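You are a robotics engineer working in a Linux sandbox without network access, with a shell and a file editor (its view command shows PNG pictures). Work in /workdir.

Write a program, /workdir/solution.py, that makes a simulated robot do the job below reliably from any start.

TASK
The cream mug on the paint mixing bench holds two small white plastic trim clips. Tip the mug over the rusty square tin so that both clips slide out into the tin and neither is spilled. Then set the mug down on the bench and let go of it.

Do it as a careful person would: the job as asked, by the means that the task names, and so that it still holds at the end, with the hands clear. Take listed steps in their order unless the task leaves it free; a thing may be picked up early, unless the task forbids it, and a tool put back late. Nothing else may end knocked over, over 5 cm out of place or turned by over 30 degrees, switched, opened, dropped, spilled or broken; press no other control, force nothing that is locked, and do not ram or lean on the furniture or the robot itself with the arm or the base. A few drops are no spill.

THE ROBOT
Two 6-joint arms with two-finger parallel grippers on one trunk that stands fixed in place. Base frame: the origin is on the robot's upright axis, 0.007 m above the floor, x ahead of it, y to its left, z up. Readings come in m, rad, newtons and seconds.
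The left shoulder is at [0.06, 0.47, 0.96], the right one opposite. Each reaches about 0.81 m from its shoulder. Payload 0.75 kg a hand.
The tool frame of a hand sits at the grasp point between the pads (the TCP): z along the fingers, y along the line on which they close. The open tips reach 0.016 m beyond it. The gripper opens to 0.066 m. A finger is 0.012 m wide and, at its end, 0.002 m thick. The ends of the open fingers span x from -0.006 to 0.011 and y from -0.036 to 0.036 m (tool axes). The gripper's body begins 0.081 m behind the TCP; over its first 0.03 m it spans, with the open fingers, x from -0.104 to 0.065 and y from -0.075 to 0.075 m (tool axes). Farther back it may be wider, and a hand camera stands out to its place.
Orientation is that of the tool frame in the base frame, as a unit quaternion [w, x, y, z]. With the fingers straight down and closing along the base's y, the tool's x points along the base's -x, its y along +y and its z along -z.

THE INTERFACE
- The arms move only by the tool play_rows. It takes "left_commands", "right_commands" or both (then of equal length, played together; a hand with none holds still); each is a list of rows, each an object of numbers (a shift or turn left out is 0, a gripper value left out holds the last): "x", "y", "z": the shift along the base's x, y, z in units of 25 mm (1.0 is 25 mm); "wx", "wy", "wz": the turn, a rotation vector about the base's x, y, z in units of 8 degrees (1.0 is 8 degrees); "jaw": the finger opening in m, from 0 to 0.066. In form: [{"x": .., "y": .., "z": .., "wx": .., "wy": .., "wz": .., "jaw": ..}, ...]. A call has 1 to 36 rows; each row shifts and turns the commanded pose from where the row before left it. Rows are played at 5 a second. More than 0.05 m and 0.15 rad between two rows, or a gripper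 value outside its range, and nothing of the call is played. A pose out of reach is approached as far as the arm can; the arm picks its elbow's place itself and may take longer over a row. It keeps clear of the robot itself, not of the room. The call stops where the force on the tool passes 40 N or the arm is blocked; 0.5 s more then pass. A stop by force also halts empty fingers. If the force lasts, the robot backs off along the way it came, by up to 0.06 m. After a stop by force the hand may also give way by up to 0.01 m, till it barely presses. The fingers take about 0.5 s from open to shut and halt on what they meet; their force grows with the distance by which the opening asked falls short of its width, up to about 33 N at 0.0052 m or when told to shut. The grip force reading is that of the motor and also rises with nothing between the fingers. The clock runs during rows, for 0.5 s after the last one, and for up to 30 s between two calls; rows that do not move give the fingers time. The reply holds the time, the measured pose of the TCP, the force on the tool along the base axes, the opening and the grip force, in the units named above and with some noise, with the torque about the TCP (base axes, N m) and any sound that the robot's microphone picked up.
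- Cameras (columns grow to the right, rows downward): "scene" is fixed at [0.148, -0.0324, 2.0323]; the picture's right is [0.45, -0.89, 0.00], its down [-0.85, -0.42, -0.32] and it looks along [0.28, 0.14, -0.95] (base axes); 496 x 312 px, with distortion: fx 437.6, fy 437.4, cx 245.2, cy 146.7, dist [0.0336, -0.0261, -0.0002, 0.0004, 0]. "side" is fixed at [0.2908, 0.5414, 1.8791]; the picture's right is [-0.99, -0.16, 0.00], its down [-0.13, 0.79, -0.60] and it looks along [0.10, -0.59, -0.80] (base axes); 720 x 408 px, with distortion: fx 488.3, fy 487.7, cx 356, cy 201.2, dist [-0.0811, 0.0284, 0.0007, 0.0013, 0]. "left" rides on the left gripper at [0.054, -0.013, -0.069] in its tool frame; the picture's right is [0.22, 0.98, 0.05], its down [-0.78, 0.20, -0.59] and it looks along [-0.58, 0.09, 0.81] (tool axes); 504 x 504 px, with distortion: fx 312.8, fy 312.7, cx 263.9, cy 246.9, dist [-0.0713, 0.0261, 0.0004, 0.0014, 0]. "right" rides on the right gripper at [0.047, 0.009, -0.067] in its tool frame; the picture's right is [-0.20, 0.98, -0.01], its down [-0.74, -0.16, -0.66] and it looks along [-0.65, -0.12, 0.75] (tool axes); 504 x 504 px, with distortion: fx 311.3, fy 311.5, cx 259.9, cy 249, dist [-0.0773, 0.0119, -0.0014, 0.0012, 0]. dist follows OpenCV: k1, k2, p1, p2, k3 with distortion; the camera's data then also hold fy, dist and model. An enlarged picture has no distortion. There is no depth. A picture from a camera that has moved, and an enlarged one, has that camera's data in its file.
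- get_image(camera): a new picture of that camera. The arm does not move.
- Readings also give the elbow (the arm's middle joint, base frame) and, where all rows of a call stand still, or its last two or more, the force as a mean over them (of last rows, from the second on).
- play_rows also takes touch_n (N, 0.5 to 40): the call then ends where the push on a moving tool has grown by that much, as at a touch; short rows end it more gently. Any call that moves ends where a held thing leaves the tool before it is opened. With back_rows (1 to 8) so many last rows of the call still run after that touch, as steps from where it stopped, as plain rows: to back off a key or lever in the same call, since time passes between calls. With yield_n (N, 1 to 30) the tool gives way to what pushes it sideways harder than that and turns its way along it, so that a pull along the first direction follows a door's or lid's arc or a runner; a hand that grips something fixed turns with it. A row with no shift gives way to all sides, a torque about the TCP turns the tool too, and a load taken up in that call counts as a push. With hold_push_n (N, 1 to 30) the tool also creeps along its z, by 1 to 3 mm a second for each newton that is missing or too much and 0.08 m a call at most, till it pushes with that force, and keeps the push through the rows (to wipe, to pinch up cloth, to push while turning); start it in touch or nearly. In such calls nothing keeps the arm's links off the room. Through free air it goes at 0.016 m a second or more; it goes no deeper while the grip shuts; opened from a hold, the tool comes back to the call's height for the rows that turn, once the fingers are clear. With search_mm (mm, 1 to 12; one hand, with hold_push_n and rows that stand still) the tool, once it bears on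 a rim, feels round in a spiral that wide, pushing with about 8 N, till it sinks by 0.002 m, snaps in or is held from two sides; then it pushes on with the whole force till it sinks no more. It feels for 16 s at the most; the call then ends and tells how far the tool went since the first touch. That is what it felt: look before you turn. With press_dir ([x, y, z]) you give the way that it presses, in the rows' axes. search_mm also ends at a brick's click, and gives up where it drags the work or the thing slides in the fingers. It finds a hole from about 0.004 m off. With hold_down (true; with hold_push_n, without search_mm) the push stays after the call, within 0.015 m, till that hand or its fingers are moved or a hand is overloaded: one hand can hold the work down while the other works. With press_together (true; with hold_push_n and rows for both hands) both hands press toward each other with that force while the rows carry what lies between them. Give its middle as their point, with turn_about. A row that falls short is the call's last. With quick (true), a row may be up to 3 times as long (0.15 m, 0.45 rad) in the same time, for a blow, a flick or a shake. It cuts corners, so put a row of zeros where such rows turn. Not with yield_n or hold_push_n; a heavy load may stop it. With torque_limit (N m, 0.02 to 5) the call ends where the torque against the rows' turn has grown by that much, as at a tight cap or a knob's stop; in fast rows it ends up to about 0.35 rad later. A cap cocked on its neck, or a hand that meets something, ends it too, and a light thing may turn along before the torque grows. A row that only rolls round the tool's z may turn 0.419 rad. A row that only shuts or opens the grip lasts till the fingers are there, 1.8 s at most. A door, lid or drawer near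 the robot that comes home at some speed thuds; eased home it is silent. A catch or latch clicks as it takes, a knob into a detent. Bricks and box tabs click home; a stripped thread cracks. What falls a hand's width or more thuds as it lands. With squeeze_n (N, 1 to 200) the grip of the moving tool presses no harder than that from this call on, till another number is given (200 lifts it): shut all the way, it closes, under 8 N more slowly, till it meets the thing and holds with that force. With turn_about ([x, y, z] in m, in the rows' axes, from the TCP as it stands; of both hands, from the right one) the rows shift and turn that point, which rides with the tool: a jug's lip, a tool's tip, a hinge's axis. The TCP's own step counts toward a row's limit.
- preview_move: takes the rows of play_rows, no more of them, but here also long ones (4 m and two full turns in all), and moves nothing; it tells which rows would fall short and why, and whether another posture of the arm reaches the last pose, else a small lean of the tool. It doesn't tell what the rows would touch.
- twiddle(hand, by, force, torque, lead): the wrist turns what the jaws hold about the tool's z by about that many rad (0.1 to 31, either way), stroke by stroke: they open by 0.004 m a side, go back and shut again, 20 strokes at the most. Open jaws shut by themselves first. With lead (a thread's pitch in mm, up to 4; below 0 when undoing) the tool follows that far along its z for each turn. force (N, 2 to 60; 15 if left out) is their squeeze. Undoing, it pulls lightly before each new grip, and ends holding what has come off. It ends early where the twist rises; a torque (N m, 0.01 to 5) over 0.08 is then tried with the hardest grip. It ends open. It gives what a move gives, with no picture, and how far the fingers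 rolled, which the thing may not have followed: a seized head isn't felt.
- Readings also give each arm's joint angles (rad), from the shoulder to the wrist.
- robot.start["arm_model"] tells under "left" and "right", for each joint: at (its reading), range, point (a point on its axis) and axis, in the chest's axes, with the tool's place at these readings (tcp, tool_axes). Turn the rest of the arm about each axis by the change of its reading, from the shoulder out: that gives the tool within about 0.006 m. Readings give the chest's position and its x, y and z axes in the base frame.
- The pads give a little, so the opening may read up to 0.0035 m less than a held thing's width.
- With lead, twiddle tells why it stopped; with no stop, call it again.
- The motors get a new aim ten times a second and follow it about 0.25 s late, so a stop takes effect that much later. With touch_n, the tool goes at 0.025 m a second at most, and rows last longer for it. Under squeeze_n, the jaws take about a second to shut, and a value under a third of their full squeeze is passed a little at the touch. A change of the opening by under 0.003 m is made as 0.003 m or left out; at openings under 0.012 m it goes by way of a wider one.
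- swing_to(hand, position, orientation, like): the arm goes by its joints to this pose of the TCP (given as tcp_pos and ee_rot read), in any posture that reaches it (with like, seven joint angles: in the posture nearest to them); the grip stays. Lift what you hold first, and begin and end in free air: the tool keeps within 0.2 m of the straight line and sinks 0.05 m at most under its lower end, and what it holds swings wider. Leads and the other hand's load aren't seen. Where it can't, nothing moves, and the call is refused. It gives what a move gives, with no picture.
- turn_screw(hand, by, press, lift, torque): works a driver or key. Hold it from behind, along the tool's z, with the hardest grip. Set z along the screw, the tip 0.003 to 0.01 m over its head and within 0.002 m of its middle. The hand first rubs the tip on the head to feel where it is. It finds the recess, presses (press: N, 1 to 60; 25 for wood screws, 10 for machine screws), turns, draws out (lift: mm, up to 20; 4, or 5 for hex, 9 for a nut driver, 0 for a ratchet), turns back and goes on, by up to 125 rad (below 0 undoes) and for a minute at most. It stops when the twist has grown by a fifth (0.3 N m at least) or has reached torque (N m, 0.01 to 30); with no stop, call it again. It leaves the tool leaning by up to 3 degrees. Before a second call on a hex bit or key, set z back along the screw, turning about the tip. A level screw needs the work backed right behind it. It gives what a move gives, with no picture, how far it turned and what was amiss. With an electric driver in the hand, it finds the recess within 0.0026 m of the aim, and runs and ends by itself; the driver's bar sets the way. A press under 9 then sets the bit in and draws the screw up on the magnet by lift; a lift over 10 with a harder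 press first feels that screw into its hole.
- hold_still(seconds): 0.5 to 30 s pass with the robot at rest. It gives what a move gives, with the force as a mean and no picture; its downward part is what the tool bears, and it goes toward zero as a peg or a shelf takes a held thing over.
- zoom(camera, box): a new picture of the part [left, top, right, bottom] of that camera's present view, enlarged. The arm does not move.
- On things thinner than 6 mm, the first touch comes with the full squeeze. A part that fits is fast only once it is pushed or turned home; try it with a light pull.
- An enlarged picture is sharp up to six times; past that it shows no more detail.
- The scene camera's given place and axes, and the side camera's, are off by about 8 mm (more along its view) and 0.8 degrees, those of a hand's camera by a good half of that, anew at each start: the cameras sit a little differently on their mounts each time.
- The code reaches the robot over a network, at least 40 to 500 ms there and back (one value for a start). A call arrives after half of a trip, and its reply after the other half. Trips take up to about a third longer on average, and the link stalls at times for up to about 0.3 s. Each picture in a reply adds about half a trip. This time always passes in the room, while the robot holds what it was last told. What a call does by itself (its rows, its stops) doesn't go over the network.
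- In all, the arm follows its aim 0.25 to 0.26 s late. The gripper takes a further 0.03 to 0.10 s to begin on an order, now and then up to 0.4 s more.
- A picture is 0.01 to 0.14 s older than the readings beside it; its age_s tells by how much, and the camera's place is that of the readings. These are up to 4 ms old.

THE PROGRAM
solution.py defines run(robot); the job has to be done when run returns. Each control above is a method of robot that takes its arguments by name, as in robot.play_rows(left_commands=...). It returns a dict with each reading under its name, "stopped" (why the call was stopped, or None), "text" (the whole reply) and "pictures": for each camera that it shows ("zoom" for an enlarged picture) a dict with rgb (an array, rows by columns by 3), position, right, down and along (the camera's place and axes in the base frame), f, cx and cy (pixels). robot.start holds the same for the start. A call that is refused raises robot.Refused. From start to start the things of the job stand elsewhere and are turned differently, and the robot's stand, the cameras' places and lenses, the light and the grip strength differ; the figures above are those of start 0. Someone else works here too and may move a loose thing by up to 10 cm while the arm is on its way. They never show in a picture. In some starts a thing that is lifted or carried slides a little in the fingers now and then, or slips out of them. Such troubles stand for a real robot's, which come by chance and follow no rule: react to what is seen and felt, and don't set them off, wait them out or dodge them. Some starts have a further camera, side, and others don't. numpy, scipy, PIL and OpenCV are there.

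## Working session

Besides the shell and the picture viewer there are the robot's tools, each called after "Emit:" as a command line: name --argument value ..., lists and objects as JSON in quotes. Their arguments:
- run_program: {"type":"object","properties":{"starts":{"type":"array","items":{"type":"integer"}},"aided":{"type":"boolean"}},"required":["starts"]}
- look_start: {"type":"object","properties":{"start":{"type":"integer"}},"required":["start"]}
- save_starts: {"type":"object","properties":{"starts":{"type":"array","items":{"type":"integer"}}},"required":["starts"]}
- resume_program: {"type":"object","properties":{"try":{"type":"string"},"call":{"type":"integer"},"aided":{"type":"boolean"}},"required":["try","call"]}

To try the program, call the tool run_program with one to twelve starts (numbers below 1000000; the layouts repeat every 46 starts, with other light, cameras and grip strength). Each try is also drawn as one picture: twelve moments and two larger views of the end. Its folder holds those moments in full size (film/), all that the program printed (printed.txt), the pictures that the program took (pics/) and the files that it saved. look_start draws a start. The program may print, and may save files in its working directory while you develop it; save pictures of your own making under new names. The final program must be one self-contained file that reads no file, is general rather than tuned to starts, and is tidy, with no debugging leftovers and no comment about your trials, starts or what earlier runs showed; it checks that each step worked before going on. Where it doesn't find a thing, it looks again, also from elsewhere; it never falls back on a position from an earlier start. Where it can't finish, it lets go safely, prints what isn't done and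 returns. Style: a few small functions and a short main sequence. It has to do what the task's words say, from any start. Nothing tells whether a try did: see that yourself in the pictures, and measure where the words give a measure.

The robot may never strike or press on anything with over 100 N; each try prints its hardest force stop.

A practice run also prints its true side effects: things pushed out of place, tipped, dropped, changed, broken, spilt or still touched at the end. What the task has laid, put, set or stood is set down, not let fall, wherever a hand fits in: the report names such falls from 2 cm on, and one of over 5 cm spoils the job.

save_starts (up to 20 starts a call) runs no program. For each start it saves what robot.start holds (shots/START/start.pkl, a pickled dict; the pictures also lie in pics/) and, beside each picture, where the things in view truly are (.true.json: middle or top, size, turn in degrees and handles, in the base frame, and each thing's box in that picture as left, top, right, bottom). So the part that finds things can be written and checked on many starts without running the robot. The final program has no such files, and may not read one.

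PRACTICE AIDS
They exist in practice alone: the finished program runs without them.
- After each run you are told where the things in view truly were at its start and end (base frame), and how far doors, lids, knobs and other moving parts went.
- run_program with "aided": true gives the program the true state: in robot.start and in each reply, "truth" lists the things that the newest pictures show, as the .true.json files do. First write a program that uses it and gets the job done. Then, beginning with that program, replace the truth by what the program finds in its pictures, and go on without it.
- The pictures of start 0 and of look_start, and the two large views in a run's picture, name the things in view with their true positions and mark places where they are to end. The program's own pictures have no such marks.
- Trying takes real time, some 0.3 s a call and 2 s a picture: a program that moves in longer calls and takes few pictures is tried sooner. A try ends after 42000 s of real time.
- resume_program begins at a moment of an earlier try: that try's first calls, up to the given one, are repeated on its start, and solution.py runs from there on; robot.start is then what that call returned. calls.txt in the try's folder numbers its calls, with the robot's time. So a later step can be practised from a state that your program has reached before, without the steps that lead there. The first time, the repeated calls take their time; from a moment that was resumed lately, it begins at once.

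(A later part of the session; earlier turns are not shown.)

```bash
cd /workdir && wc -l dev/main.py && sed -n 1,420p dev/main.py
```

```text
922 dev/main.py
"""Tip the two trim clips out of the cream mug into the rusty tin, then set the mug down.

Poses are 4 x 4 matrices. The frame of the mug and that of the tin sit in the middle of the foot
with z up; the mug's handle is on its -x side. A hand's frame sits at the TCP with x along the
fingers, y along their closing line and the hand camera on its -z side.
"""
from collections import namedtuple
from contextlib import suppress
from itertools import islice, product

import cv2
import numpy as np
from numpy.linalg import inv, norm
from scipy.interpolate import CubicSpline
from scipy.spatial.transform import Rotation

UP = np.array([0.0, 0.0, 1.0])
MUG_RADIUS, MUG_HEIGHT = 0.039, 0.095
TIN_HALF, TIN_HEIGHT = 0.062, 0.125
CUP_RADIUS = 0.045
SEARCH_LEVEL = 0.88     # level on which pictures are searched; the hand camera measures the bench
CARRY_HEIGHT = 0.255    # of the handle over the bench: the mug clears the tin however it hangs
GRIP_PITCH = 22         # dip of the fingers as they take the handle
CARRY_PITCH = -5        # and as they carry the mug, which then cannot slide off them
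LANDING_PITCH = 18      # and as they set it down: the least that keeps the hand off the bench
HOOK_SKEWS = (62, 69, 76, 83, 90)   # angles between fingers and handle: one finger through the loop
PINCH_SKEWS = (0, -12, 12)          # and one finger on each side of it
EASY_STRETCH = 0.88     # share of an arm's length up to which it moves well
SAG = 14                # angle by which the mug's weight turns it in the fingers
OPEN, AJAR = 0.066, 0.024
CLIPS = 2
ATTEMPTS = 9
READY, HIGH, ABOVE, BEFORE, CLOSE, ENTERING, AT_HANDLE = range(7)     # stages of a hand's way to the mug
BLURS = np.array([0.6, 1.5, 3, 6, 12])


class Trouble(Exception):
    """A step did not work."""


# ---------------------------------------------------------------- geometry

def frame(position=(0, 0, 0), yaw=0.0, pitch=0.0, roll=0.0):
    """A pose whose x axis has the heading yaw and dips by pitch (degrees)."""
    pose = np.eye(4)
    pose[:3, :3] = Rotation.from_euler("ZYX", [yaw, pitch, roll], degrees=True).as_matrix()
    pose[:3, 3] = position
    return pose


def place(poses, points):
    return points @ np.swapaxes(poses[..., :3, :3], -1, -2) + poses[..., None, :3, 3]


def unit(vectors):
    return vectors / (norm(vectors, axis=-1, keepdims=True) + 1e-12)


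def heading(vector):
    return np.degrees(np.arctan2(vector[1], vector[0]))


def gap(start, goal):
    """Shift (m) and turn (rotation vector, degrees) that lead from one pose to another."""
    turn = Rotation.from_matrix(goal[:3, :3] @ start[:3, :3].T).as_rotvec(degrees=True)
    return goal[:3, 3] - start[:3, 3], turn


def near(one, other, metres, degrees=360):
    shift, turn = gap(one, other)
    return norm(shift) < metres and norm(turn) < degrees


def raised(pose, height):
    return frame(height * UP) @ pose


def hinge(point, pitch):
    """A turn about the y axis through a point."""
    return frame(point, pitch=pitch) @ inv(frame(point))


def tilt(pose):
    return np.degrees(np.arccos(min(pose[2, 2], 1)))


def along(poses, count=7):
    """Poses on the straight ways from each given pose to the next."""
    shares = np.linspace(0, 1, count)[:, None]
    parts = np.repeat(np.array(poses[:-1])[:, None], count, 1)
    for part, goal in zip(parts, poses[1:]):
        shift, turn = gap(part[0], goal)
        part[:, :3, :3] = Rotation.from_rotvec(shares * turn, degrees=True).as_matrix() @ part[:, :3, :3]
        part[:, :3, 3] += shares * shift
    return parts.reshape(-1, 4, 4)


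# ---------------------------------------------------------------- shapes

def arc(centre, radius, first, last, count):
    return centre + radius * np.exp(1j * np.radians(np.linspace(first, last, count)))


def ring(radius, height, count=24):
    circle = arc(0, radius, 0, 360, count + 1)[1:]
    return np.c_[circle.real, circle.imag, np.full(count, height)]


def sweep(path, profile):
    """Grid of points and normals of a profile drawn along a level path (both complex)."""
    outward = -1j * np.gradient(path)
    flat = path[:, None] + (outward / abs(outward))[:, None] * profile.real
    points = np.dstack(np.broadcast_arrays(flat.real, flat.imag, profile.imag))
    return np.dstack([points, unit(np.cross(*np.gradient(points, axis=(0, 1))))])


def outline(surfaces, inside, eye):
    """Evenly spread points, with tangents, of the outline that surfaces show to an eye."""
    found = []
    for grid in surfaces:
        for rows in grid, grid.swapaxes(0, 1):
            facing = ((rows[..., :3] - eye) * rows[..., 3:]).sum(-1)
            i, j = np.nonzero(facing[:-1] * facing[1:] < 0)
            share = facing[i, j] / (facing[i, j] - facing[i + 1, j])
            found.append(rows[i, j] + share[:, None] * (rows[i + 1, j] - rows[i, j]))
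    points, normals = np.hsplit(np.vstack(found), 2)
    rays = unit(eye - points)
    keep = np.unique(rays * norm(eye - 0.05 * UP) // 0.004, axis=0, return_index=True)[1]
    keep = keep[~inside(points[keep] + np.arange(0, 0.12, 0.004)[:, None, None] * rays[keep]).any(0)]
    return points[keep], np.cross(normals, rays)[keep]


HANDLE = CubicSpline(range(9), [38.5 + 18j, 51 + 23j, 61 + 32j, 68.5 + 46j, 71.5 + 58.5j,
                                68.5 + 70j, 62 + 79j, 52 + 82j, 40 + 78j])(np.linspace(1, 7, 24)) / 1000
MUG_WALL = np.r_[arc(-3.3 + 5.2j, 2.2, -100, -10, 4), np.linspace(-1.1 + 12j, 90j, 20),
                 arc(-2.3 + 92.7j, 2.3, 0, 200, 6)] / 1000
HANDLE_SECTION = arc(0, 0.0054, 1, 361, 13) - arc(0, 0.0014, -1, -361, 13)
MUG_SURFACES = [sweep(arc(0, MUG_RADIUS, 0, 360, 49), MUG_WALL),
                sweep(HANDLE, HANDLE_SECTION)[..., [0, 2, 1, 3, 5, 4]] * [-1, 1, 1, -1, 1, 1]]
TIN_PLAN = np.outer([1, 1j, -1, -1j], np.r_[np.linspace(60 - 54j, 60 + 54j, 20), arc(57 + 57j, 3, 0, 90, 3)])
TIN_SURFACES = [sweep(TIN_PLAN.ravel() / 1000, profile / 1000) for profile in
                (np.r_[arc(-1 + 2j, 2, -100, 0, 4), np.linspace(5j, 118j, 16)], arc(123j, 2, -60, 240, 8))]
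CUP_WALL = np.r_[arc(-12 + 2j, 2, -100, -10, 4), np.linspace(-9.5 + 8j, -1 + 104j, 20), arc(-1 + 109j, 1, -30, 200, 6)]
CUP_SURFACES = [sweep(arc(0, CUP_RADIUS, 0, 360, 49), CUP_WALL / 1000)]
HANDLE_BAR, LOOP = (-0.0695, 0, 0.058), (-0.049, 0, 0.059)
MUG_HULL = np.r_[ring(MUG_RADIUS, MUG_HEIGHT), ring(MUG_RADIUS, 0), [HANDLE_BAR]]
HAND_HULL = np.array([(x, side * y, z) for side in (-1, 1) for x, y, z in (
    (0, 42, 0), (-40, 60, 0), (-81, 75, -20), (-81, 75, 20), (-125, 75, -20), (-81, 25, 104), (-70, 30, -65),
    (-180, 45, -30), (-240, 45, -30))]) / 1000


def in_mug(points):
    x, y, z = np.moveaxis(points, -1, 0)
    inside = (np.hypot(x, y) < MUG_RADIUS - 0.0025) & (abs(z - MUG_HEIGHT / 2) < MUG_HEIGHT / 2 - 0.004)
    near = (abs(y) < 0.004) & (x < -MUG_RADIUS)
    inside[near] = abs((1j * z - x)[near, None] - HANDLE).min(1) < 0.003
    return inside


def in_tin(points):
    return (abs(points - TIN_HEIGHT / 2 * UP) < TIN_HALF - 0.004).all(-1)


def in_cup(points):
    x, y, z = np.moveaxis(points, -1, 0)
    return (np.hypot(x, y) < 0.032 + 0.08 * z) & (abs(z - 0.055) < 0.051)


def finger_corners(opening):
    """Corners of both fingers' outlines as the hand camera sees them, in the hand's frame."""
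    one = np.array([[-35, 5, 20.7], [16.7, 0, 2.3], [16.7, 0, -7.6], [16.7, 2.2, -7.6], [-15, 15.7, -14]]) / 1000
    one[:, 1] += opening / 2
    return one[::-1] * [1, -1, 1], one


def finger_outline(opening):
    lines = [np.linspace(a, b, int(norm(b - a) / 0.0016))[1:-1] for corners in finger_corners(opening)
             for a, b in zip(corners, corners[1:]) if norm(b - a) > 0.008]
    return np.vstack(lines), unit(np.vstack([np.gradient(line, axis=0) for line in lines]))


# tone: a picture that is higher on the thing than round it; colour: one that is 1 on it and 0 elsewhere
Thing = namedtuple("Thing", "name radius height least_score outline tone colour")
MUG = Thing("mug", MUG_RADIUS, MUG_HEIGHT, 0.38, lambda eye: outline(MUG_SURFACES, in_mug, eye),
            lambda view: view.pale_warmth(), lambda view: view.cream())
TIN = Thing("tin", TIN_HALF, TIN_HEIGHT, 0.25, lambda eye: outline(TIN_SURFACES, in_tin, eye),
            lambda view: -view.light / 3, lambda view: view.rust())


# ---------------------------------------------------------------- pictures

def sample(image, pixels):
    pixels = np.atleast_2d(pixels).astype(np.complex64)
    return cv2.remap(image, pixels.real.copy(), pixels.imag.copy(), cv2.INTER_LINEAR)


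def slope(image):
    return (cv2.Scharr(image, -1, 1, 0) + 1j * cv2.Scharr(image, -1, 0, 1)) / 32


def level_grid(near, far, right, left, step):
    return np.mgrid[near:far:step, right:left:step, 0:1].reshape(3, -1).T + SEARCH_LEVEL * UP


class View:
    """One picture with its camera. Places in it are complex: column + i row."""

    def __init__(self, picture):
        self.picture = picture
        self.pose = np.eye(4)
        self.pose[:3] = np.column_stack([picture[key] for key in ("right", "down", "along", "position")])
        rgb = np.asarray(picture["rgb"], np.float32)
        red, green, blue = np.moveaxis(np.log(cv2.GaussianBlur(rgb, (0, 0), 1.1) + 12), 2, 0)
        self.warm, self.red = red - blue, red - green
        self.light = np.log(cv2.GaussianBlur(rgb.mean(2), (0, 0), 0.8) + 25)
        self.free = np.ones_like(self.light)

    def pixels(self, points):
        lens = self.picture
        k1, k2, p1, p2, k3 = lens.get("dist", np.zeros(5))
        local = (points - self.pose[:3, 3]) @ self.pose[:3, :3]
        flat = (local[..., 0] + 1j * local[..., 1]) / np.maximum(local[..., 2], 0.005)
        r2 = np.minimum(abs(flat) ** 2, 2)
        flat = flat * (1 + r2 * (k1 + r2 * (k2 + r2 * k3)) + 2 * (p2 * flat.real + p1 * flat.imag))
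        flat = flat + r2 * complex(p2, p1)
        return lens["cx"] + lens["f"] * flat.real + 1j * (lens["cy"] + lens.get("fy", lens["f"]) * flat.imag)

    def region(self, corners):
        """Mask of the convex body that has these corners."""
        pixels = self.pixels(corners)
        polygon = cv2.convexHull(np.c_[pixels.real, pixels.imag].astype(np.int32))
        return cv2.fillPoly(np.zeros_like(self.light), [polygon], 1)

    def hide(self, corners):
        self.free *= 1 - cv2.dilate(self.region(corners), np.ones((9, 9)))

    def hide_fingers(self, hand, opening):
        for corners in finger_corners(opening):
            corners[[0, -1]] += 0.5 * (corners[[0, -1]] - corners[[1, -2]])
            self.hide(place(hand, corners))

    def eye_in(self, pose):
        return (inv(pose) @ self.pose)[:3, 3]

    def scale(self, point):
        """Pixels to the metre at a point."""
        return self.picture["f"] / norm(point - self.pose[:3, 3])

    def pale_warmth(self):
        return self.warm + self.light / 10 - 4 * np.maximum(self.red - np.median(self.red) - 0.13, 0)

    def against_bench(self):
        """Warmth, redness and lightness, each less that of the bench's grey."""
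        grey = self.free * (abs(self.warm) < 0.4)
        bench = self.pixels(level_grid(0.35, 0.75, -0.35, 0.35, 0.02))
        values = sample(np.dstack([self.warm, self.red, self.light, grey]), bench)[0]
        values = values[values[:, 3] >= values[:, 3].max() - 0.01]
        warm, red, light, _ = np.median(values[values[:, 2] >= np.percentile(values[:, 2], 30)], 0)
        return self.warm - warm, self.red - red, self.light - light

    def cream(self):
        warm, red, _ = self.against_bench()
        return np.clip(warm / 0.06 - 0.3, 0, 1) * (warm < 0.35) * (red < np.minimum(0.02 + warm / 2, 0.13))

    def rust(self):
        warm, red, light = self.against_bench()
        brown = np.clip(warm / 0.2, 0, 1) * (red > 0.35 * warm) * (red < 0.1 + 0.7 * warm) * (light < 0)
        return 0.7 * brown + 0.3 * np.clip(-light / 0.4, 0, 1)

    def bare(self):
        """Mask of what looks like the bench's top or a red stain on it."""
        warm, red, light = self.against_bench()
        return np.float32(((abs(warm) < 0.15) | (red > 0.8 * abs(warm))) & (light > -0.9))

    def edges(self, tone):
        """Ever more blurred maps of the edges' directions and of the way in which the tone rises."""
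        def crest(field, floor):
            return self.free * field / (cv2.dilate(abs(field), np.ones((3, 3))) + floor ** 2)

        rise = slope(tone)
        lines = crest(slope(self.light) ** 2 + slope(2.5 * self.warm) ** 2, 0.02)
        steps = crest(rise * abs(rise), 0.012)
        maps = np.dstack([0.65 * lines.real, 0.65 * lines.imag, 0.35 * steps.real, 0.35 * steps.imag])
        return [cv2.GaussianBlur(maps, (0, 0), blur) * np.float32(np.hypot(1, blur)) for blur in BLURS]

    def agreement(self, edges, poses, points, tangents):
        """For each pose, how well each point of an outline lies on an edge."""
        pixels = self.pixels(place(poses, points))
        inward = 1j * (self.pixels(place(poses, points + 1e-4 * tangents)) - pixels)
        inward /= abs(inward) + 1e-12
        wanted = np.stack([(inward ** 2).real, (inward ** 2).imag, inward.real, inward.imag], -1)
        return (sample(edges, pixels) * wanted).sum(-1)


def search(view, edges, shape, guess, spread, pivot, seed, rounds):
    """One narrowing random search for the pose at which an outline follows the edges: (score, pose)."""
    def posed(steps):
        change = np.tile(np.eye(4), (len(steps), 1, 1))
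        change[:, :3, :3] = Rotation.from_rotvec(steps[:, 3:] * spread[3:], degrees=True).as_matrix()
        change[:, :3, 3] = steps[:, :3] * spread[:3] / 1000 @ guess[:3, :3] + pivot - change[:, :3, :3] @ pivot
        return guess @ change

    random = np.random.default_rng(seed)
    mean, scatter = np.zeros(6), np.eye(6)
    for count in [600] * 2 + [200] * rounds:
        steps = np.vstack([mean, random.multivariate_normal(mean, scatter, count)])
        poses = posed(steps)
        points, tangents = shape(view.eye_in(poses[0]))
        if len(points) < 10:
            return 0.0, guess
        stray = np.median(view.pixels(place(poses[:30], points)).std(0))
        scores = view.agreement(edges[abs(BLURS - stray / 4).argmin()], poses, points, tangents).mean(1)
        best = steps[np.argsort(0.003 * (steps ** 2).sum(1) - scores)[:20]]
        scatter = 0.35 * scatter + 0.65 * (best - mean).T @ (best - mean) / len(best)
        mean = best.mean(0)
    pose = posed(mean[None])[0]
    in_sight = max(sample(view.free, view.pixels(place(pose, points))).sum(), len(points) / 3)
    return view.agreement(edges[0], pose, points, tangents).sum() / in_sight, pose


def fit(view, thing, guesses, spread, pivot=(0, 0, 0.06), rounds=18):
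    """Best (score, pose) of a thing near the guesses. spread: mm along the base's axes, degrees about its own."""
    edges = view.edges(thing.tone(view))
    return max((search(view, edges, thing.outline, guess, np.array(spread), pivot, seed, rounds)
                for seed, guess in enumerate(guesses)), key=lambda found: found[0])


def turn_to_handle(view, mug, turn):
    """Turn the mug about its axis till the handle follows edges that the body leaves over: (score, pose)."""
    body = view.pixels(place(mug, outline(MUG_SURFACES[:1], in_mug, view.eye_in(mug))[0]))
    edges = view.edges(MUG.tone(view))[1]

    def score(pose):
        points, tangents = outline(MUG_SURFACES[1:], in_mug, view.eye_in(pose))
        if len(points) == 0:
            return 0.0
        apart = abs(view.pixels(place(pose, points))[:, None] - body).min(1) > 0.003 * view.scale(mug[:3, 3])
        return np.where(apart, view.agreement(edges, pose, points, tangents), 0.15).sum() / max(len(points), 25)

    best = max((mug @ frame(yaw=yaw) for yaw in range(-turn, turn)), key=score)
    return score(best), best


def locate(view, thing, guess, spread, turn=180):
    """The pose of a standing thing near a guess, turned by up to this angle, or None if it is not there."""
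    score, pose = fit(view, thing, [guess @ frame(yaw=share * turn / 6) for share in (0, 0, -1, 1)], spread)
    if thing is MUG:
        score, pose = turn_to_handle(view, pose, turn)
        if score > 0.22:
            score, pose = fit(view, thing, [pose], np.minimum(spread, 2))
    return pose if score > thing.least_score else None


def likely_places(view, thing):
    """Places on the bench at which a picture shows a patch of the thing's colour and size."""
    spots, colour = level_grid(0.2, 0.86, -0.5, 0.6, 0.01), np.float32(thing.colour(view) * view.free)

    def share(width, height):
        around = ring(width * thing.radius, height * thing.height, 12)
        return sample(colour, view.pixels(spots[:, None] + around)).mean(1)

    merit = (share(0.8, 1) + share(0.4, 0.7) + share(0.8, 0.3)) / 3 - 0.7 * share(2, 0.5)
    for _ in range(2):
        best = merit.argmax()
        if merit[best] > 0.3:
            yield spots[best]
        merit[norm(spots - spots[best], axis=1) < 2 * thing.radius] = 0


# ---------------------------------------------------------------- the robot

class Arm:
    """One arm with its gripper and hand camera."""

    def __init__(self, robot, side):
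        self.robot, self.side, self.reply = robot, side, robot.start
        self.sense = 1 if side == "right" else -1
        self.home = self.pose
        self.mount = inv(self.pose) @ View(robot.start["pictures"][side]).pose
        self.slide = None       # degrees by which a hooked mug has slid round in the fingers
        self.thuds = 0
        model = robot.start["arm_model"][side]
        joints = np.array([model["point"][1], model["point"][3], model["point"][5], model["tcp"]])
        self.shoulder = joints[0] + robot.start["chest position"]
        self.lengths = norm(np.diff(joints, axis=0), axis=1)
        self.ready = frame(self.shoulder, 30 * self.sense) @ frame((0.42, 0, 0.18), pitch=-3)

    @property
    def pose(self):
        tool = frame(self.reply[self.side + "_tcp_pos"])
        tool[:3, :3] = Rotation.from_quat(np.roll(self.reply[self.side + "_ee_rot"], -1)).as_matrix()
        return tool @ frame(pitch=-90)

    @property
    def opening(self):
        return self.reply[self.side + "_gripper_width"]

    @property
    def mug(self):
        return self.pose @ inv(self.seat(self.slide))

    def seat(self, slide):
        """The hand's pose in the frame of a mug that it has hooked: the pads lie flat on the handle."""
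        bar = np.interp(slide, np.angle(np.gradient(HANDLE) / 1j, deg=True), HANDLE)
        return frame((-bar.real, 0.02 * self.sense, bar.imag), 92 * self.sense, roll=-slide * self.sense)

    def note_slide(self, sightings):
        """Take the slide from poses in which the hooked mug was seen."""
        if sightings:
            _, across, up = self.pose[:3, :3].T @ np.mean(sightings, 0)[:3, 2]
            self.slide = heading((up, -across * self.sense))

    def wrist(self, poses):
        """The way from the shoulder to the wrist."""
        return poses[..., :3, 3] - self.lengths[2] * poses[..., :3, 0] - self.shoulder

    def drawn_in(self, pose):
        """The pose, shifted level toward the shoulder as far as it takes to reach it with ease."""
        x, y, z = self.wrist(pose)
        easy = np.sqrt((EASY_STRETCH * self.lengths[:2].sum()) ** 2 - z ** 2)
```

```bash
cd /workdir && sed -n 421,900p dev/main.py
```

```text
        return frame(np.array([x, y, 0]) * min(easy / np.hypot(x, y) - 1, 0)) @ pose

    def effort(self, poses, least_nod=12):
        """How far beyond an easy stretch a way through these poses takes the arm; infinite if it cannot follow.

        The wrist is bent upward. It must neither wind up nor come near straight, where its joints would spin.
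        """
        upper, fore, _ = self.lengths
        poses = along(poses)
        x, y, z = self.wrist(poses).T
        span = norm([x, y, z], axis=0)
        bend = np.arccos(np.clip((span ** 2 + fore ** 2 - upper ** 2) / (2 * span * fore), -1, 1))
        forearm = Rotation.from_euler("ZY", np.c_[np.arctan2(y, x), bend - np.arcsin(z / span)])
        twist, nod, roll = (forearm.inv() * Rotation.from_matrix(poses[:, :3, :3])).as_euler("XYX", True).T
        winding = abs(np.unwrap(np.mod([twist, roll], 360) - 180, period=360)).max()
        if winding > 160 or nod.min() < least_nod or nod.max() > 98 or span.min() < 0.18:
            return np.inf
        return np.interp(span.max() / (upper + fore), (EASY_STRETCH, 0.925, 0.99, 1), (0, 0.045, 0.3, 9)) + 0.2 / nod.min()

    def swing(self, goal, nod):
        """Go through free air to a pose, with the wrist bent up (nod -1) or down (1)."""
        tool = Rotation.from_matrix((goal @ frame(pitch=90))[:3, :3])
        like = np.array(self.robot.start[self.side + "_joint angles"]) * [1, 1, 1, 1, 0, nod, 0]
        self.reply = self.robot.swing_to(hand=self.side, position=goal[:3, 3].tolist(),
                                         orientation=np.roll(tool.as_quat(), 1).tolist(), like=like.tolist())

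    def play(self, rows):
        """Play rows and tell whether they ran to their end."""
        for first in range(0, len(rows), 36):
            self.reply = self.robot.play_rows(**{self.side + "_commands": rows[first:first + 36]})
            self.thuds += self.reply["text"].count("thud")
            if self.slide is not None and self.opening < 0.002:
                self.slide = None
                raise Trouble("the mug is not in the fingers")
            if self.reply["stopped"]:
                return False
        return True

    def shift(self, shift, turn=np.zeros(3), pace=1.0):
        count = int(max(norm(shift) / 0.025, norm(turn) / 7) / pace) + 1
        values = np.r_[shift / 0.025, turn / 8] / count
        return self.play([dict(zip(("x", "y", "z", "wx", "wy", "wz"), values.tolist()))] * count)

    def move(self, goal, within=0.01, pace=1.0):
        """Go to a pose, making up for what the soft joints fall short."""
        stops, extra = int(not self.shift(*gap(self.pose, goal), pace)), np.zeros(3)
        for _ in range(10):
            shift, turn = gap(self.pose, goal)
            turn *= norm(turn) > 4
            if norm(shift) < within and not turn.any() or stops > 3 or norm(extra) > 0.06:
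                break
            if self.shift(shift, turn, pace / 2):
                extra += shift * (norm(shift) < 0.06)
            else:
                stops, extra = stops + 1, np.zeros(3)
        if not near(self.pose, goal, 2 * within + 0.004, 10):
            raise Trouble(f"the {self.side} hand did not get to its goal")

    def jaw(self, opening):
        steps = np.linspace(self.opening, opening, 6)[1:].clip(0, OPEN)
        self.play([{"jaw": step} for step in steps.tolist()] + [{}] * 3)

    def view(self, picture=None):
        """A picture of the hand camera, new unless given, with the fingers masked."""
        view = View(picture or self.robot.get_image(camera=self.side)["pictures"][self.side])
        view.pose = self.pose @ self.mount
        view.hide_fingers(self.pose, self.opening)
        return view

    def find_own_fingers(self):
        """Correct the camera's place on the hand by where it sees the open fingers."""
        view, lines = self.view(), finger_outline(self.opening)
        view.free[:] = 1
        fingers = TIN._replace(name="fingers", outline=lambda eye: lines)
        score, hand = fit(view, fingers, [self.pose] * 3, (5, 5, 5, 0, 0, 0))
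        if score > 0.45:
            self.mount = inv(hand) @ view.pose

    def sink(self, goal):
        """Go down toward a pose till the bench takes the load; tell whether it did so near that pose."""
        stalls, rest = 0, self.pose[2, 3] - goal[2, 3]
        while stalls < (2 if rest < 0.012 else 4) and rest > -0.018:
            shift, turn = gap(self.pose, goal)
            self.shift(np.r_[shift[:2] / 2, -np.clip(rest / 2, 0.004, 0.012)], turn / 2 * (rest > 0.015), 0.5)
            before, rest = rest, self.pose[2, 3] - goal[2, 3]
            stalls = stalls + 1 if before - rest < 0.0015 else 0
        return rest < 0.016


class Eyes:
    """Finds things with the fixed cameras and, where they fail, with the camera of an idle hand."""

    def __init__(self, robot, arms):
        self.robot, self.arms = robot, arms
        self.fixed = [name for name in ("scene", "side") if name in robot.start["pictures"]]

    def cameras(self, spot, busy=None):
        """The cameras that may show a spot; an idle hand turns toward it when its turn comes."""
        yield from self.fixed
        for side, arm in self.arms.items():
            if arm is not busy:
                way = spot - arm.home[:3, 3]
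                dip = np.degrees(np.arcsin(-unit(way)[2]))
                arm.move(frame(arm.home[:3, 3], heading(way), np.clip(dip + 20, 35, 90)), 0.03)
                yield side

    def view(self, camera, picture=None):
        """A picture of a camera, new unless given."""
        if camera in self.arms:
            return self.arms[camera].view(picture)
        return View(picture or self.robot.get_image(camera=camera)["pictures"][camera])

    def close_up(self, camera, centre, radius):
        """An enlarged view of a ball round centre, or None if that is out of the picture."""
        whole = self.view(camera, self.robot.start["pictures"][camera])
        middle, (rows, columns) = whole.pixels(centre), whole.light.shape
        if not (0 < middle.real < columns and 0 < middle.imag < rows):
            return None
        half = max(whole.scale(centre) * radius, rows / 12)
        box = np.clip(np.tile([middle.real, middle.imag], 2) + half * np.array([-1, -1, 1, 1]), 0, [columns, rows] * 2)
        return self.view(camera, self.robot.zoom(camera=camera, box=box.astype(int).tolist())["pictures"]["zoom"])

    def recognise(self, camera, whole, thing):
        """The pose of a thing standing on the bench as one camera sees it, or None."""
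        slack = (10, 3, 3) if camera in self.arms else (4, 0, 0)
        for spot in likely_places(whole, thing):
            _, rough = fit(whole, thing, [frame(spot, yaw) for yaw in (0, 120, 240)], (18, 18, *slack, 20), rounds=8)
            view = self.close_up(camera, rough[:3, 3] + thing.height / 2 * UP, thing.radius + 0.08)
            pose = view and locate(view, thing, rough, (5, 5, *slack, 10))
            if pose is not None:
                return pose
        return None

    def find(self, things, busy=None):
        """Poses of things on the bench, all from the same camera if one shows them all."""
        known = [None] * len(things)
        for camera in self.cameras(np.array([0.5, 0, SEARCH_LEVEL]), busy):
            whole = self.view(camera)
            seen = [self.recognise(camera, whole, thing) for thing in things]
            if all(pose is not None for pose in seen):
                return seen
            known = [new if old is None else old for old, new in zip(known, seen)]
        for thing, pose in zip(things, known):
            if pose is None:
                raise Trouble(f"no camera shows the {thing.name} standing on the bench")
        return known

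    def cups(self, mug):
        """The places of see-through mixing cups beside the mug."""
        spots = place(mug, np.mgrid[-0.15:0.05:0.003, -0.26:-0.085:0.003, 0:1].reshape(3, -1).T)
        poses = np.array([frame(spot) for spot in spots])
        cups = []
        for view in map(self.view, self.fixed):
            view.hide(place(mug, MUG_HULL * 1.2))
            shape = outline(CUP_SURFACES, in_cup, view.eye_in(poses.mean(0)))
            scores = view.agreement(view.edges(0 * view.light)[0], poses, *shape).mean(1)
            if scores.max() > 0.24:
                cups.append(spots[scores.argmax()])
        return cups

    def litter(self, mug, spots):
        """For each spot, the share of the mug's way there that no fixed camera shows to be bare."""
        ways = np.linspace(mug[:3, 3], spots, 6, axis=1)[:, :, None] + ring(MUG_RADIUS + 0.015, 0)
        shares = []
        for view in map(self.view, self.fixed):
            view.hide(place(mug, MUG_HULL * 1.2))
            bare = np.maximum(view.bare(), 1 - view.free)
            shares.append(sample(bare, view.pixels(ways.reshape(len(spots), -1, 3))))
        return 1 - np.max(shares, 0).mean(1)

    def sightings(self, arm):
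        """Views of the hooked mug, each with how far off things may seem in it and the mug's pose in it."""
        for camera in self.cameras(arm.pose[:3, 3], arm):
            view = self.close_up(camera, arm.pose[:3, 3] - 0.08 * UP, 0.2)
            slack = np.array((25, 15, 25, 2, 2, 8) if camera in self.arms else (17, 17, 3, 0, 0, 6))
            if view:
                score, seen = fit(view, MUG, [arm.pose @ inv(arm.seat(SAG))] * 6, slack + (0, 0, 0, 2.5, 4.5, 0), LOOP)
                if score > 0.28:
                    yield view, slack, seen

    def see_grip(self, arm):
        """Find out how the hooked mug hangs; tell whether a camera showed it."""
        poses = [seen for _, _, seen in islice(self.sightings(arm), len(self.fixed))]
        arm.note_slide(poses)
        return bool(poses)

    def tin_under_mug(self, arm, tin):
        """The tin's pose as the arm reckons it, from up to two pictures of both it and the hooked mug, or None."""
        def middle(mug):
            return place(mug, MUG_HULL).mean(0)

        poses, weights, offsets = [], [], []
        for view, slack, seen in self.sightings(arm):
            poses.append(seen)
            view.hide(place(seen, MUG_HULL))
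            view.hide(place(seen @ arm.seat(SAG), HAND_HULL))
            under = locate(view, TIN, frame(middle(seen) - middle(arm.mug)) @ tin, slack, 0)
            if under is not None:
                ray = unit(gap(view.pose, seen)[0])
                weights.append(np.eye(3) - 0.97 * np.outer(ray, ray))
                offsets.append(weights[-1] @ middle(frame(yaw=heading(under[:3, 0])) @ inv(under) @ seen))
            if len(offsets) == 2:
                break
        arm.note_slide(poses)
        if not offsets:
            return None
        return frame(middle(arm.mug) - inv(sum(weights)) @ sum(offsets), heading(tin[:3, 0]))


# ---------------------------------------------------------------- planning

def approach(arm, mug, skew):
    """Hand poses that lead over the mug and down to the grip on its handle."""
    bar = mug @ frame(HANDLE_BAR, skew)
    high = [bar @ frame((-0.1, 0, 0.2), pitch=CARRY_PITCH), bar @ frame((-0.1, 0, 0.1), pitch=GRIP_PITCH + 20)]
    low = [bar @ frame(pitch=GRIP_PITCH) @ frame((depth, 0, 0)) for depth in (-0.08, -0.04, -0.022, 0.012)]
    return [arm.ready] + [arm.drawn_in(pose) for pose in high] + low


def lifting(arm, mug, skew):
    """Hand poses that raise the mug to its carrying height, while it settles square to the fingers."""
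    bar, yaw = place(mug, np.array(HANDLE_BAR) * [1, 1, 0])[0], heading(mug[:3, 0]) + (skew + 90 * arm.sense) / 2
    return [frame(bar + 0.13 * UP, yaw, CARRY_PITCH), arm.drawn_in(frame(bar + CARRY_HEIGHT * UP, yaw, CARRY_PITCH))]


def tipping(arm, tin, yaw, angle, slide=SAG):
    """The hand's pose when the mug hangs over the tin, tipped away from its handle by this angle at least."""
    loop = frame(tin[:3, 3] + CARRY_HEIGHT * UP, yaw, CARRY_PITCH) @ frame(yaw=-90 * arm.sense)
    ahead = np.interp(angle, (120, 165), (-0.01, 0.035))
    return loop @ frame((ahead, 0, 0), pitch=max(angle, slide)) @ inv(frame(LOOP)) @ arm.seat(slide)


def landing(arm, spot, slide=SAG):
    """The hand's pose when the hooked mug, leaning with the fingers, touches down on a spot."""
    mug = spot @ frame(roll=-arm.sense * LANDING_PITCH)
    return raised(mug, spot[2, 3] - place(mug, MUG_HULL)[:, 2].min()) @ arm.seat(slide)


class Planner:
    """Chooses arms and ways that keep within reach and clear of the tin and the mixing cups."""

    def __init__(self, arms, tin, cups):
        self.arms, self.tin, self.cups = arms, tin, cups

    def squeeze(self, poses, hull):
        """A toll for how near to the tin and the cups a body comes in these poses."""
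        points = place(poses, hull)
        local = place(inv(self.tin), points)
        beside = abs(local[..., :2]).max(-1) - TIN_HALF
        for cup in self.cups:
            beside = np.minimum(beside, norm((points - cup)[..., :2], axis=-1) - CUP_RADIUS)
        return 200 * max(0.03 - np.maximum(beside, local[..., 2] - TIN_HEIGHT).min(), 0) ** 2

    def strain(self, arm, poses):
        """How near an arm gets to its limits and to other things on a way down to the mug."""
        return arm.effort(poses, 18) + self.squeeze(along(poses), HAND_HULL)

    def pouring(self, arm, start):
        """The best heading of the fingers over the tin, coming from a pose: (effort, yaw)."""
        yaws = heading(self.tin[:3, 3] - arm.shoulder) - arm.sense * np.array([-8, 0, 8, 16, 24, 32])
        return min((arm.effort([start] + [tipping(arm, self.tin, yaw, angle) for angle in (0, 80, 160)]), yaw)
                   for yaw in yaws)

    def hooking(self, arm, mug, skew):
        """The strain of hooking the mug and pouring."""
        poses = approach(arm, mug, skew) + lifting(arm, mug, skew)
        strain = self.strain(arm, poses) + abs(abs(skew) - 69) / 2000
        return strain if strain > 1 else strain + self.pouring(arm, poses[-1])[0]

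    def shifting(self, arm, mug, skew, spot):
        """The strain of pinching the handle and shifting the mug to a spot."""
        poses = approach(arm, mug, skew) + approach(arm, spot, skew)[::-1]
        return self.strain(arm, poses) + abs(skew) / 2000 + self.squeeze(along([mug, spot])[3:], MUG_HULL)

    def best(self, rating, mug, skews, *more):
        """The arm and skew with the least strain: (strain, arm, skew)."""
        grips = [(arm, arm.sense * skew) for arm in self.arms.values() for skew in skews]
        return min(((rating(arm, mug, skew, *more), arm, skew) for arm, skew in grips), key=lambda way: way[0])

    def plan(self, mug, litter):
        """(arm, skew, spot). Where no arm gets at both things well, the mug is first shifted to a better spot."""
        best = (*self.best(self.hooking, mug, HOOK_SKEWS), None)
        if best[0] > 0.07:
            points = place(mug, np.mgrid[-0.15:0.01:0.03, -0.15:0.22:0.03, 0:1].reshape(3, -1).T)
            tolls = 0.03 + 0.1 * norm(points - mug[:3, 3], axis=1) + litter(mug, points)
            for index, turn in product(np.argsort(tolls), (0, -15, 15, -30, 30, 45)):
                if tolls[index] + 0.03 < best[0]:
                    spot = frame(points[index], heading(mug[:3, 0]) + turn)
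                    total, arm, skew = self.best(self.shifting, mug, PINCH_SKEWS, spot)
                    total += tolls[index]
                    if total < best[0]:
                        total += self.best(self.hooking, spot, HOOK_SKEWS)[0]
                    if total < best[0]:
                        best = total, arm, skew, spot
        if best[0] > 0.3:
            raise Trouble("the mug or the tin is out of reach")
        return best[1:]

    def landing_spot(self, arm, mug, skew):
        """Where and how turned the arm can best stand the mug, near where it stood."""
        def option(shift, turn):
            spot = frame(mug[:3, 3] + shift * away, heading(mug[:3, 0]) + skew - square + turn)
            way = [arm.pose, *lifting(arm, spot, square)[::-1], landing(arm, spot), *approach(arm, spot, square)[::-1]]
            toll = abs(shift) / 2 + abs(turn) / 2000 + self.squeeze(spot, 1.3 * MUG_HULL)
            return toll + min(self.strain(arm, way), 9), spot

        square, away = 90 * arm.sense, unit(gap(self.tin, mug)[0] * [1, 1, 0])
        options = [option(*change) for change in product(np.linspace(-0.04, 0.12, 9), range(-40, 41, 10))]
        return min(options, key=lambda rated: rated[0])[1]


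# ---------------------------------------------------------------- the job

class Job:
    """The steps of the job, with what is known of the things so far."""

    def __init__(self, robot):
        self.arms = {side: Arm(robot, side) for side in ("right", "left")}
        self.eyes = Eyes(robot, self.arms)
        self.mug = self.tin = self.cups = self.arm = self.skew = None
        self.bias = np.zeros(3)     # from where the fixed cameras see the mug to where the arm has found it
        self.emptied = False

    @property
    def planner(self):
        return Planner(self.arms, frame(self.bias) @ self.tin, [cup + self.bias for cup in self.cups])

    def look(self):
        self.mug, self.tin = self.eyes.find([MUG, TIN])
        self.cups, self.bias = self.eyes.cups(self.mug), np.zeros(3)

    def look_at_tin(self):
        seen, = self.eyes.find([TIN], self.arm)
        self.tin = raised(seen, self.tin[2, 3] - seen[2, 3])

    def go(self, stage, within=0.01, pace=1.0):
        self.arm.move(approach(self.arm, self.mug, self.skew)[stage], within, pace)

    def close_in(self):
        """Bring the fingertips before the handle, looking again after each step."""
        arm = self.arm
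        for stage, within, slack in (ABOVE, 0.01, 20), (BEFORE, 0.005, 14):
            for _ in range(2):
                self.go(stage, within, 0.7)
                arm.find_own_fingers()
                expected = self.mug
                seen = locate(arm.view(), MUG, expected, (slack, slack, 0.7 * slack, 2.5, 2.5, 0.15 * slack), 4)
                if seen is None or not near(expected, seen, 0.003 * slack, 20):
                    raise Trouble("the mug is not where it was")
                self.mug = seen
                if near(expected, seen, 0.015, 8):
                    break
        arm.jaw(AJAR)
        self.go(CLOSE, 0.003, 0.5)
        score, seen = fit(arm.view(), MUG, [self.mug] * 3, (4, 4, 4, 0, 0, 0))
        if score < MUG.least_score:
            raise Trouble("the handle is not before the fingers")
        self.mug = seen

    def take(self):
        """Go down to the handle, unless the tin has been put in the way, and grip it."""
        arm, first, way = self.arm, self.mug, approach(self.arm, self.mug, self.skew)
        self.go(HIGH, 0.02)
        self.go(ABOVE)
        strain = self.planner.strain(arm, way)
        self.look_at_tin()
        if self.planner.strain(arm, way) > strain + 0.15:
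            raise Trouble("the tin is in the way")
        self.close_in()
        for stage in ENTERING, AT_HANDLE:
            self.go(stage, 0.002, 0.3)
        self.bias = gap(first, self.mug)[0]
        self.mug = frame((self.mug @ frame(HANDLE_BAR))[:3, 3], heading(self.mug[:3, 0])) @ inv(frame(HANDLE_BAR))
        arm.jaw(0)
        if not 0.004 < arm.opening < 0.015:
            raise Trouble("the fingers have missed the handle")

    def shift_mug(self, way):
        """Guide the pinched mug along, just clear of the bench. way: its goal in its own frame."""
        seat, count = inv(self.mug) @ self.arm.pose, 2 + int(norm(way[:3, 3]) / 0.025)
        for self.mug in along([self.mug, self.mug @ way], count):
            self.arm.move(raised(self.mug @ seat, 0.012), 0.006, 0.4)
        self.arm.move(raised(self.mug @ seat, 0.002), 0.012, 0.4)

    def aim(self):
        """Bring the mug over the tin, still upright. Returns the tin's pose for the arm and the fingers' heading."""
        arm, start = self.arm, lifting(self.arm, self.mug, self.skew)[-1]
        for _ in range(3):
            tin, (effort, yaw) = self.planner.tin, self.planner.pouring(arm, start)
            if effort > 0.3:
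                raise Trouble("the tin is out of this arm's reach")
            for _ in range(3):
                tin[2, 3] = np.clip(tin[2, 3], self.mug[2, 3] - 0.015, self.mug[2, 3] + 0.025)
                arm.move(tipping(arm, tin, yaw, 0, arm.slide))
                expected, tin = tin, self.eyes.tin_under_mug(arm, tin)
                error = np.inf if tin is None else norm(gap(expected, tin)[0][:2])
                if error < 0.02 and near(expected, tin, 0.028):
                    return tin, yaw
                if error > 0.06:
                    break
            arm.move(start)
            self.look_at_tin()
        raise Trouble("no camera shows the tin under the mug")

    def pour(self):
        """Lift the mug and tip it slowly over the tin, again and farther if need be, till both clips have landed."""
        arm = self.arm
        arm.slide, arm.thuds = SAG, 0
        for pose in lifting(arm, self.mug, self.skew):
            arm.move(pose, pace=0.6)
        for steepest in 150, 165, 165:
            tin, yaw = self.aim()
            for angle in 85, 105, 120, 135, steepest:
                arm.move(tipping(arm, tin, yaw, angle, arm.slide), 0.008, 0.7)
            arm.play([{}] * 6)
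            self.emptied = arm.thuds >= CLIPS or self.eyes.see_grip(arm) and tilt(arm.mug) > 157
            for angle in 70, 0:
                arm.move(tipping(arm, tin, yaw, angle, arm.slide), 0.015)
            if self.emptied:
                return
        raise Trouble("a clip stays in the mug")

    def land(self):
        """Lower the hooked mug onto the bench; tell whether it has come to rest there."""
        arm = self.arm
        high = lifting(arm, self.mug, self.skew)[-1]
        arm.move(raised(arm.pose, max(high[2, 3] - arm.pose[2, 3], 0)), 0.02)
        arm.move(high, 0.02)
        with suppress(Trouble):
            self.look_at_tin()
        self.mug, self.skew = self.planner.landing_spot(arm, self.mug, self.skew), 90 * arm.sense
        for pose in lifting(arm, self.mug, self.skew)[::-1]:
            arm.move(pose, pace=0.6)
        self.eyes.see_grip(arm)
        return arm.sink(landing(arm, self.mug, arm.slide))

    def let_go(self):
        """Follow the handle as the mug rights itself, then draw back; tell whether the fingers have come free."""
        arm = self.arm
        arm.slide = None
        arm.jaw(AJAR)
        for pose in along([arm.pose, approach(arm, self.mug, self.skew)[AT_HANDLE]], 5)[1:]:
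            arm.shift(*gap(arm.pose, raised(pose, 0.004)), 0.4)
        for stage, opening in (ENTERING, 0.034), (BEFORE, 0.05):
            arm.jaw(opening)
            self.go(stage, 0.006, 0.4)
        arm.jaw(0)
        arm.slide = SAG if arm.opening > 0.002 else None
        return arm.slide is None

    def stage(self):
        return np.argmin([norm(gap(self.arm.pose, pose)[0]) for pose in approach(self.arm, self.mug, self.skew)])

    def set_down(self):
        """Stand the mug on the bench, if the hand has it, and free the fingers."""
        for _ in range(4):
            try:
                standing = self.arm.slide is None or self.land()
                if standing and (self.stage() < ENTERING or self.let_go()):
                    return
            except Trouble as trouble:
                print("Trouble:", trouble)
        self.arm.sink(raised(self.arm.pose, self.mug[2, 3] + LOOP[2] - self.arm.pose[2, 3]))
        self.let_go()

    def retire(self):
        """Go home the way that the hand came."""
        for stage in reversed(range(self.stage())):
            self.go(stage, 0.02)
        self.arm.swing(self.arm.home, 1)
        self.arm.jaw(OPEN)

    def handle_mug(self):
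        """Take the mug, pour or only shift it, and whatever happens set it down and let go."""
        self.arm, self.skew, spot = self.planner.plan(self.mug, self.eyes.litter)
        way = None if spot is None else inv(self.mug) @ spot
        self.arm.swing(self.arm.ready, -1)
        try:
            self.take()
            if way is None:
```

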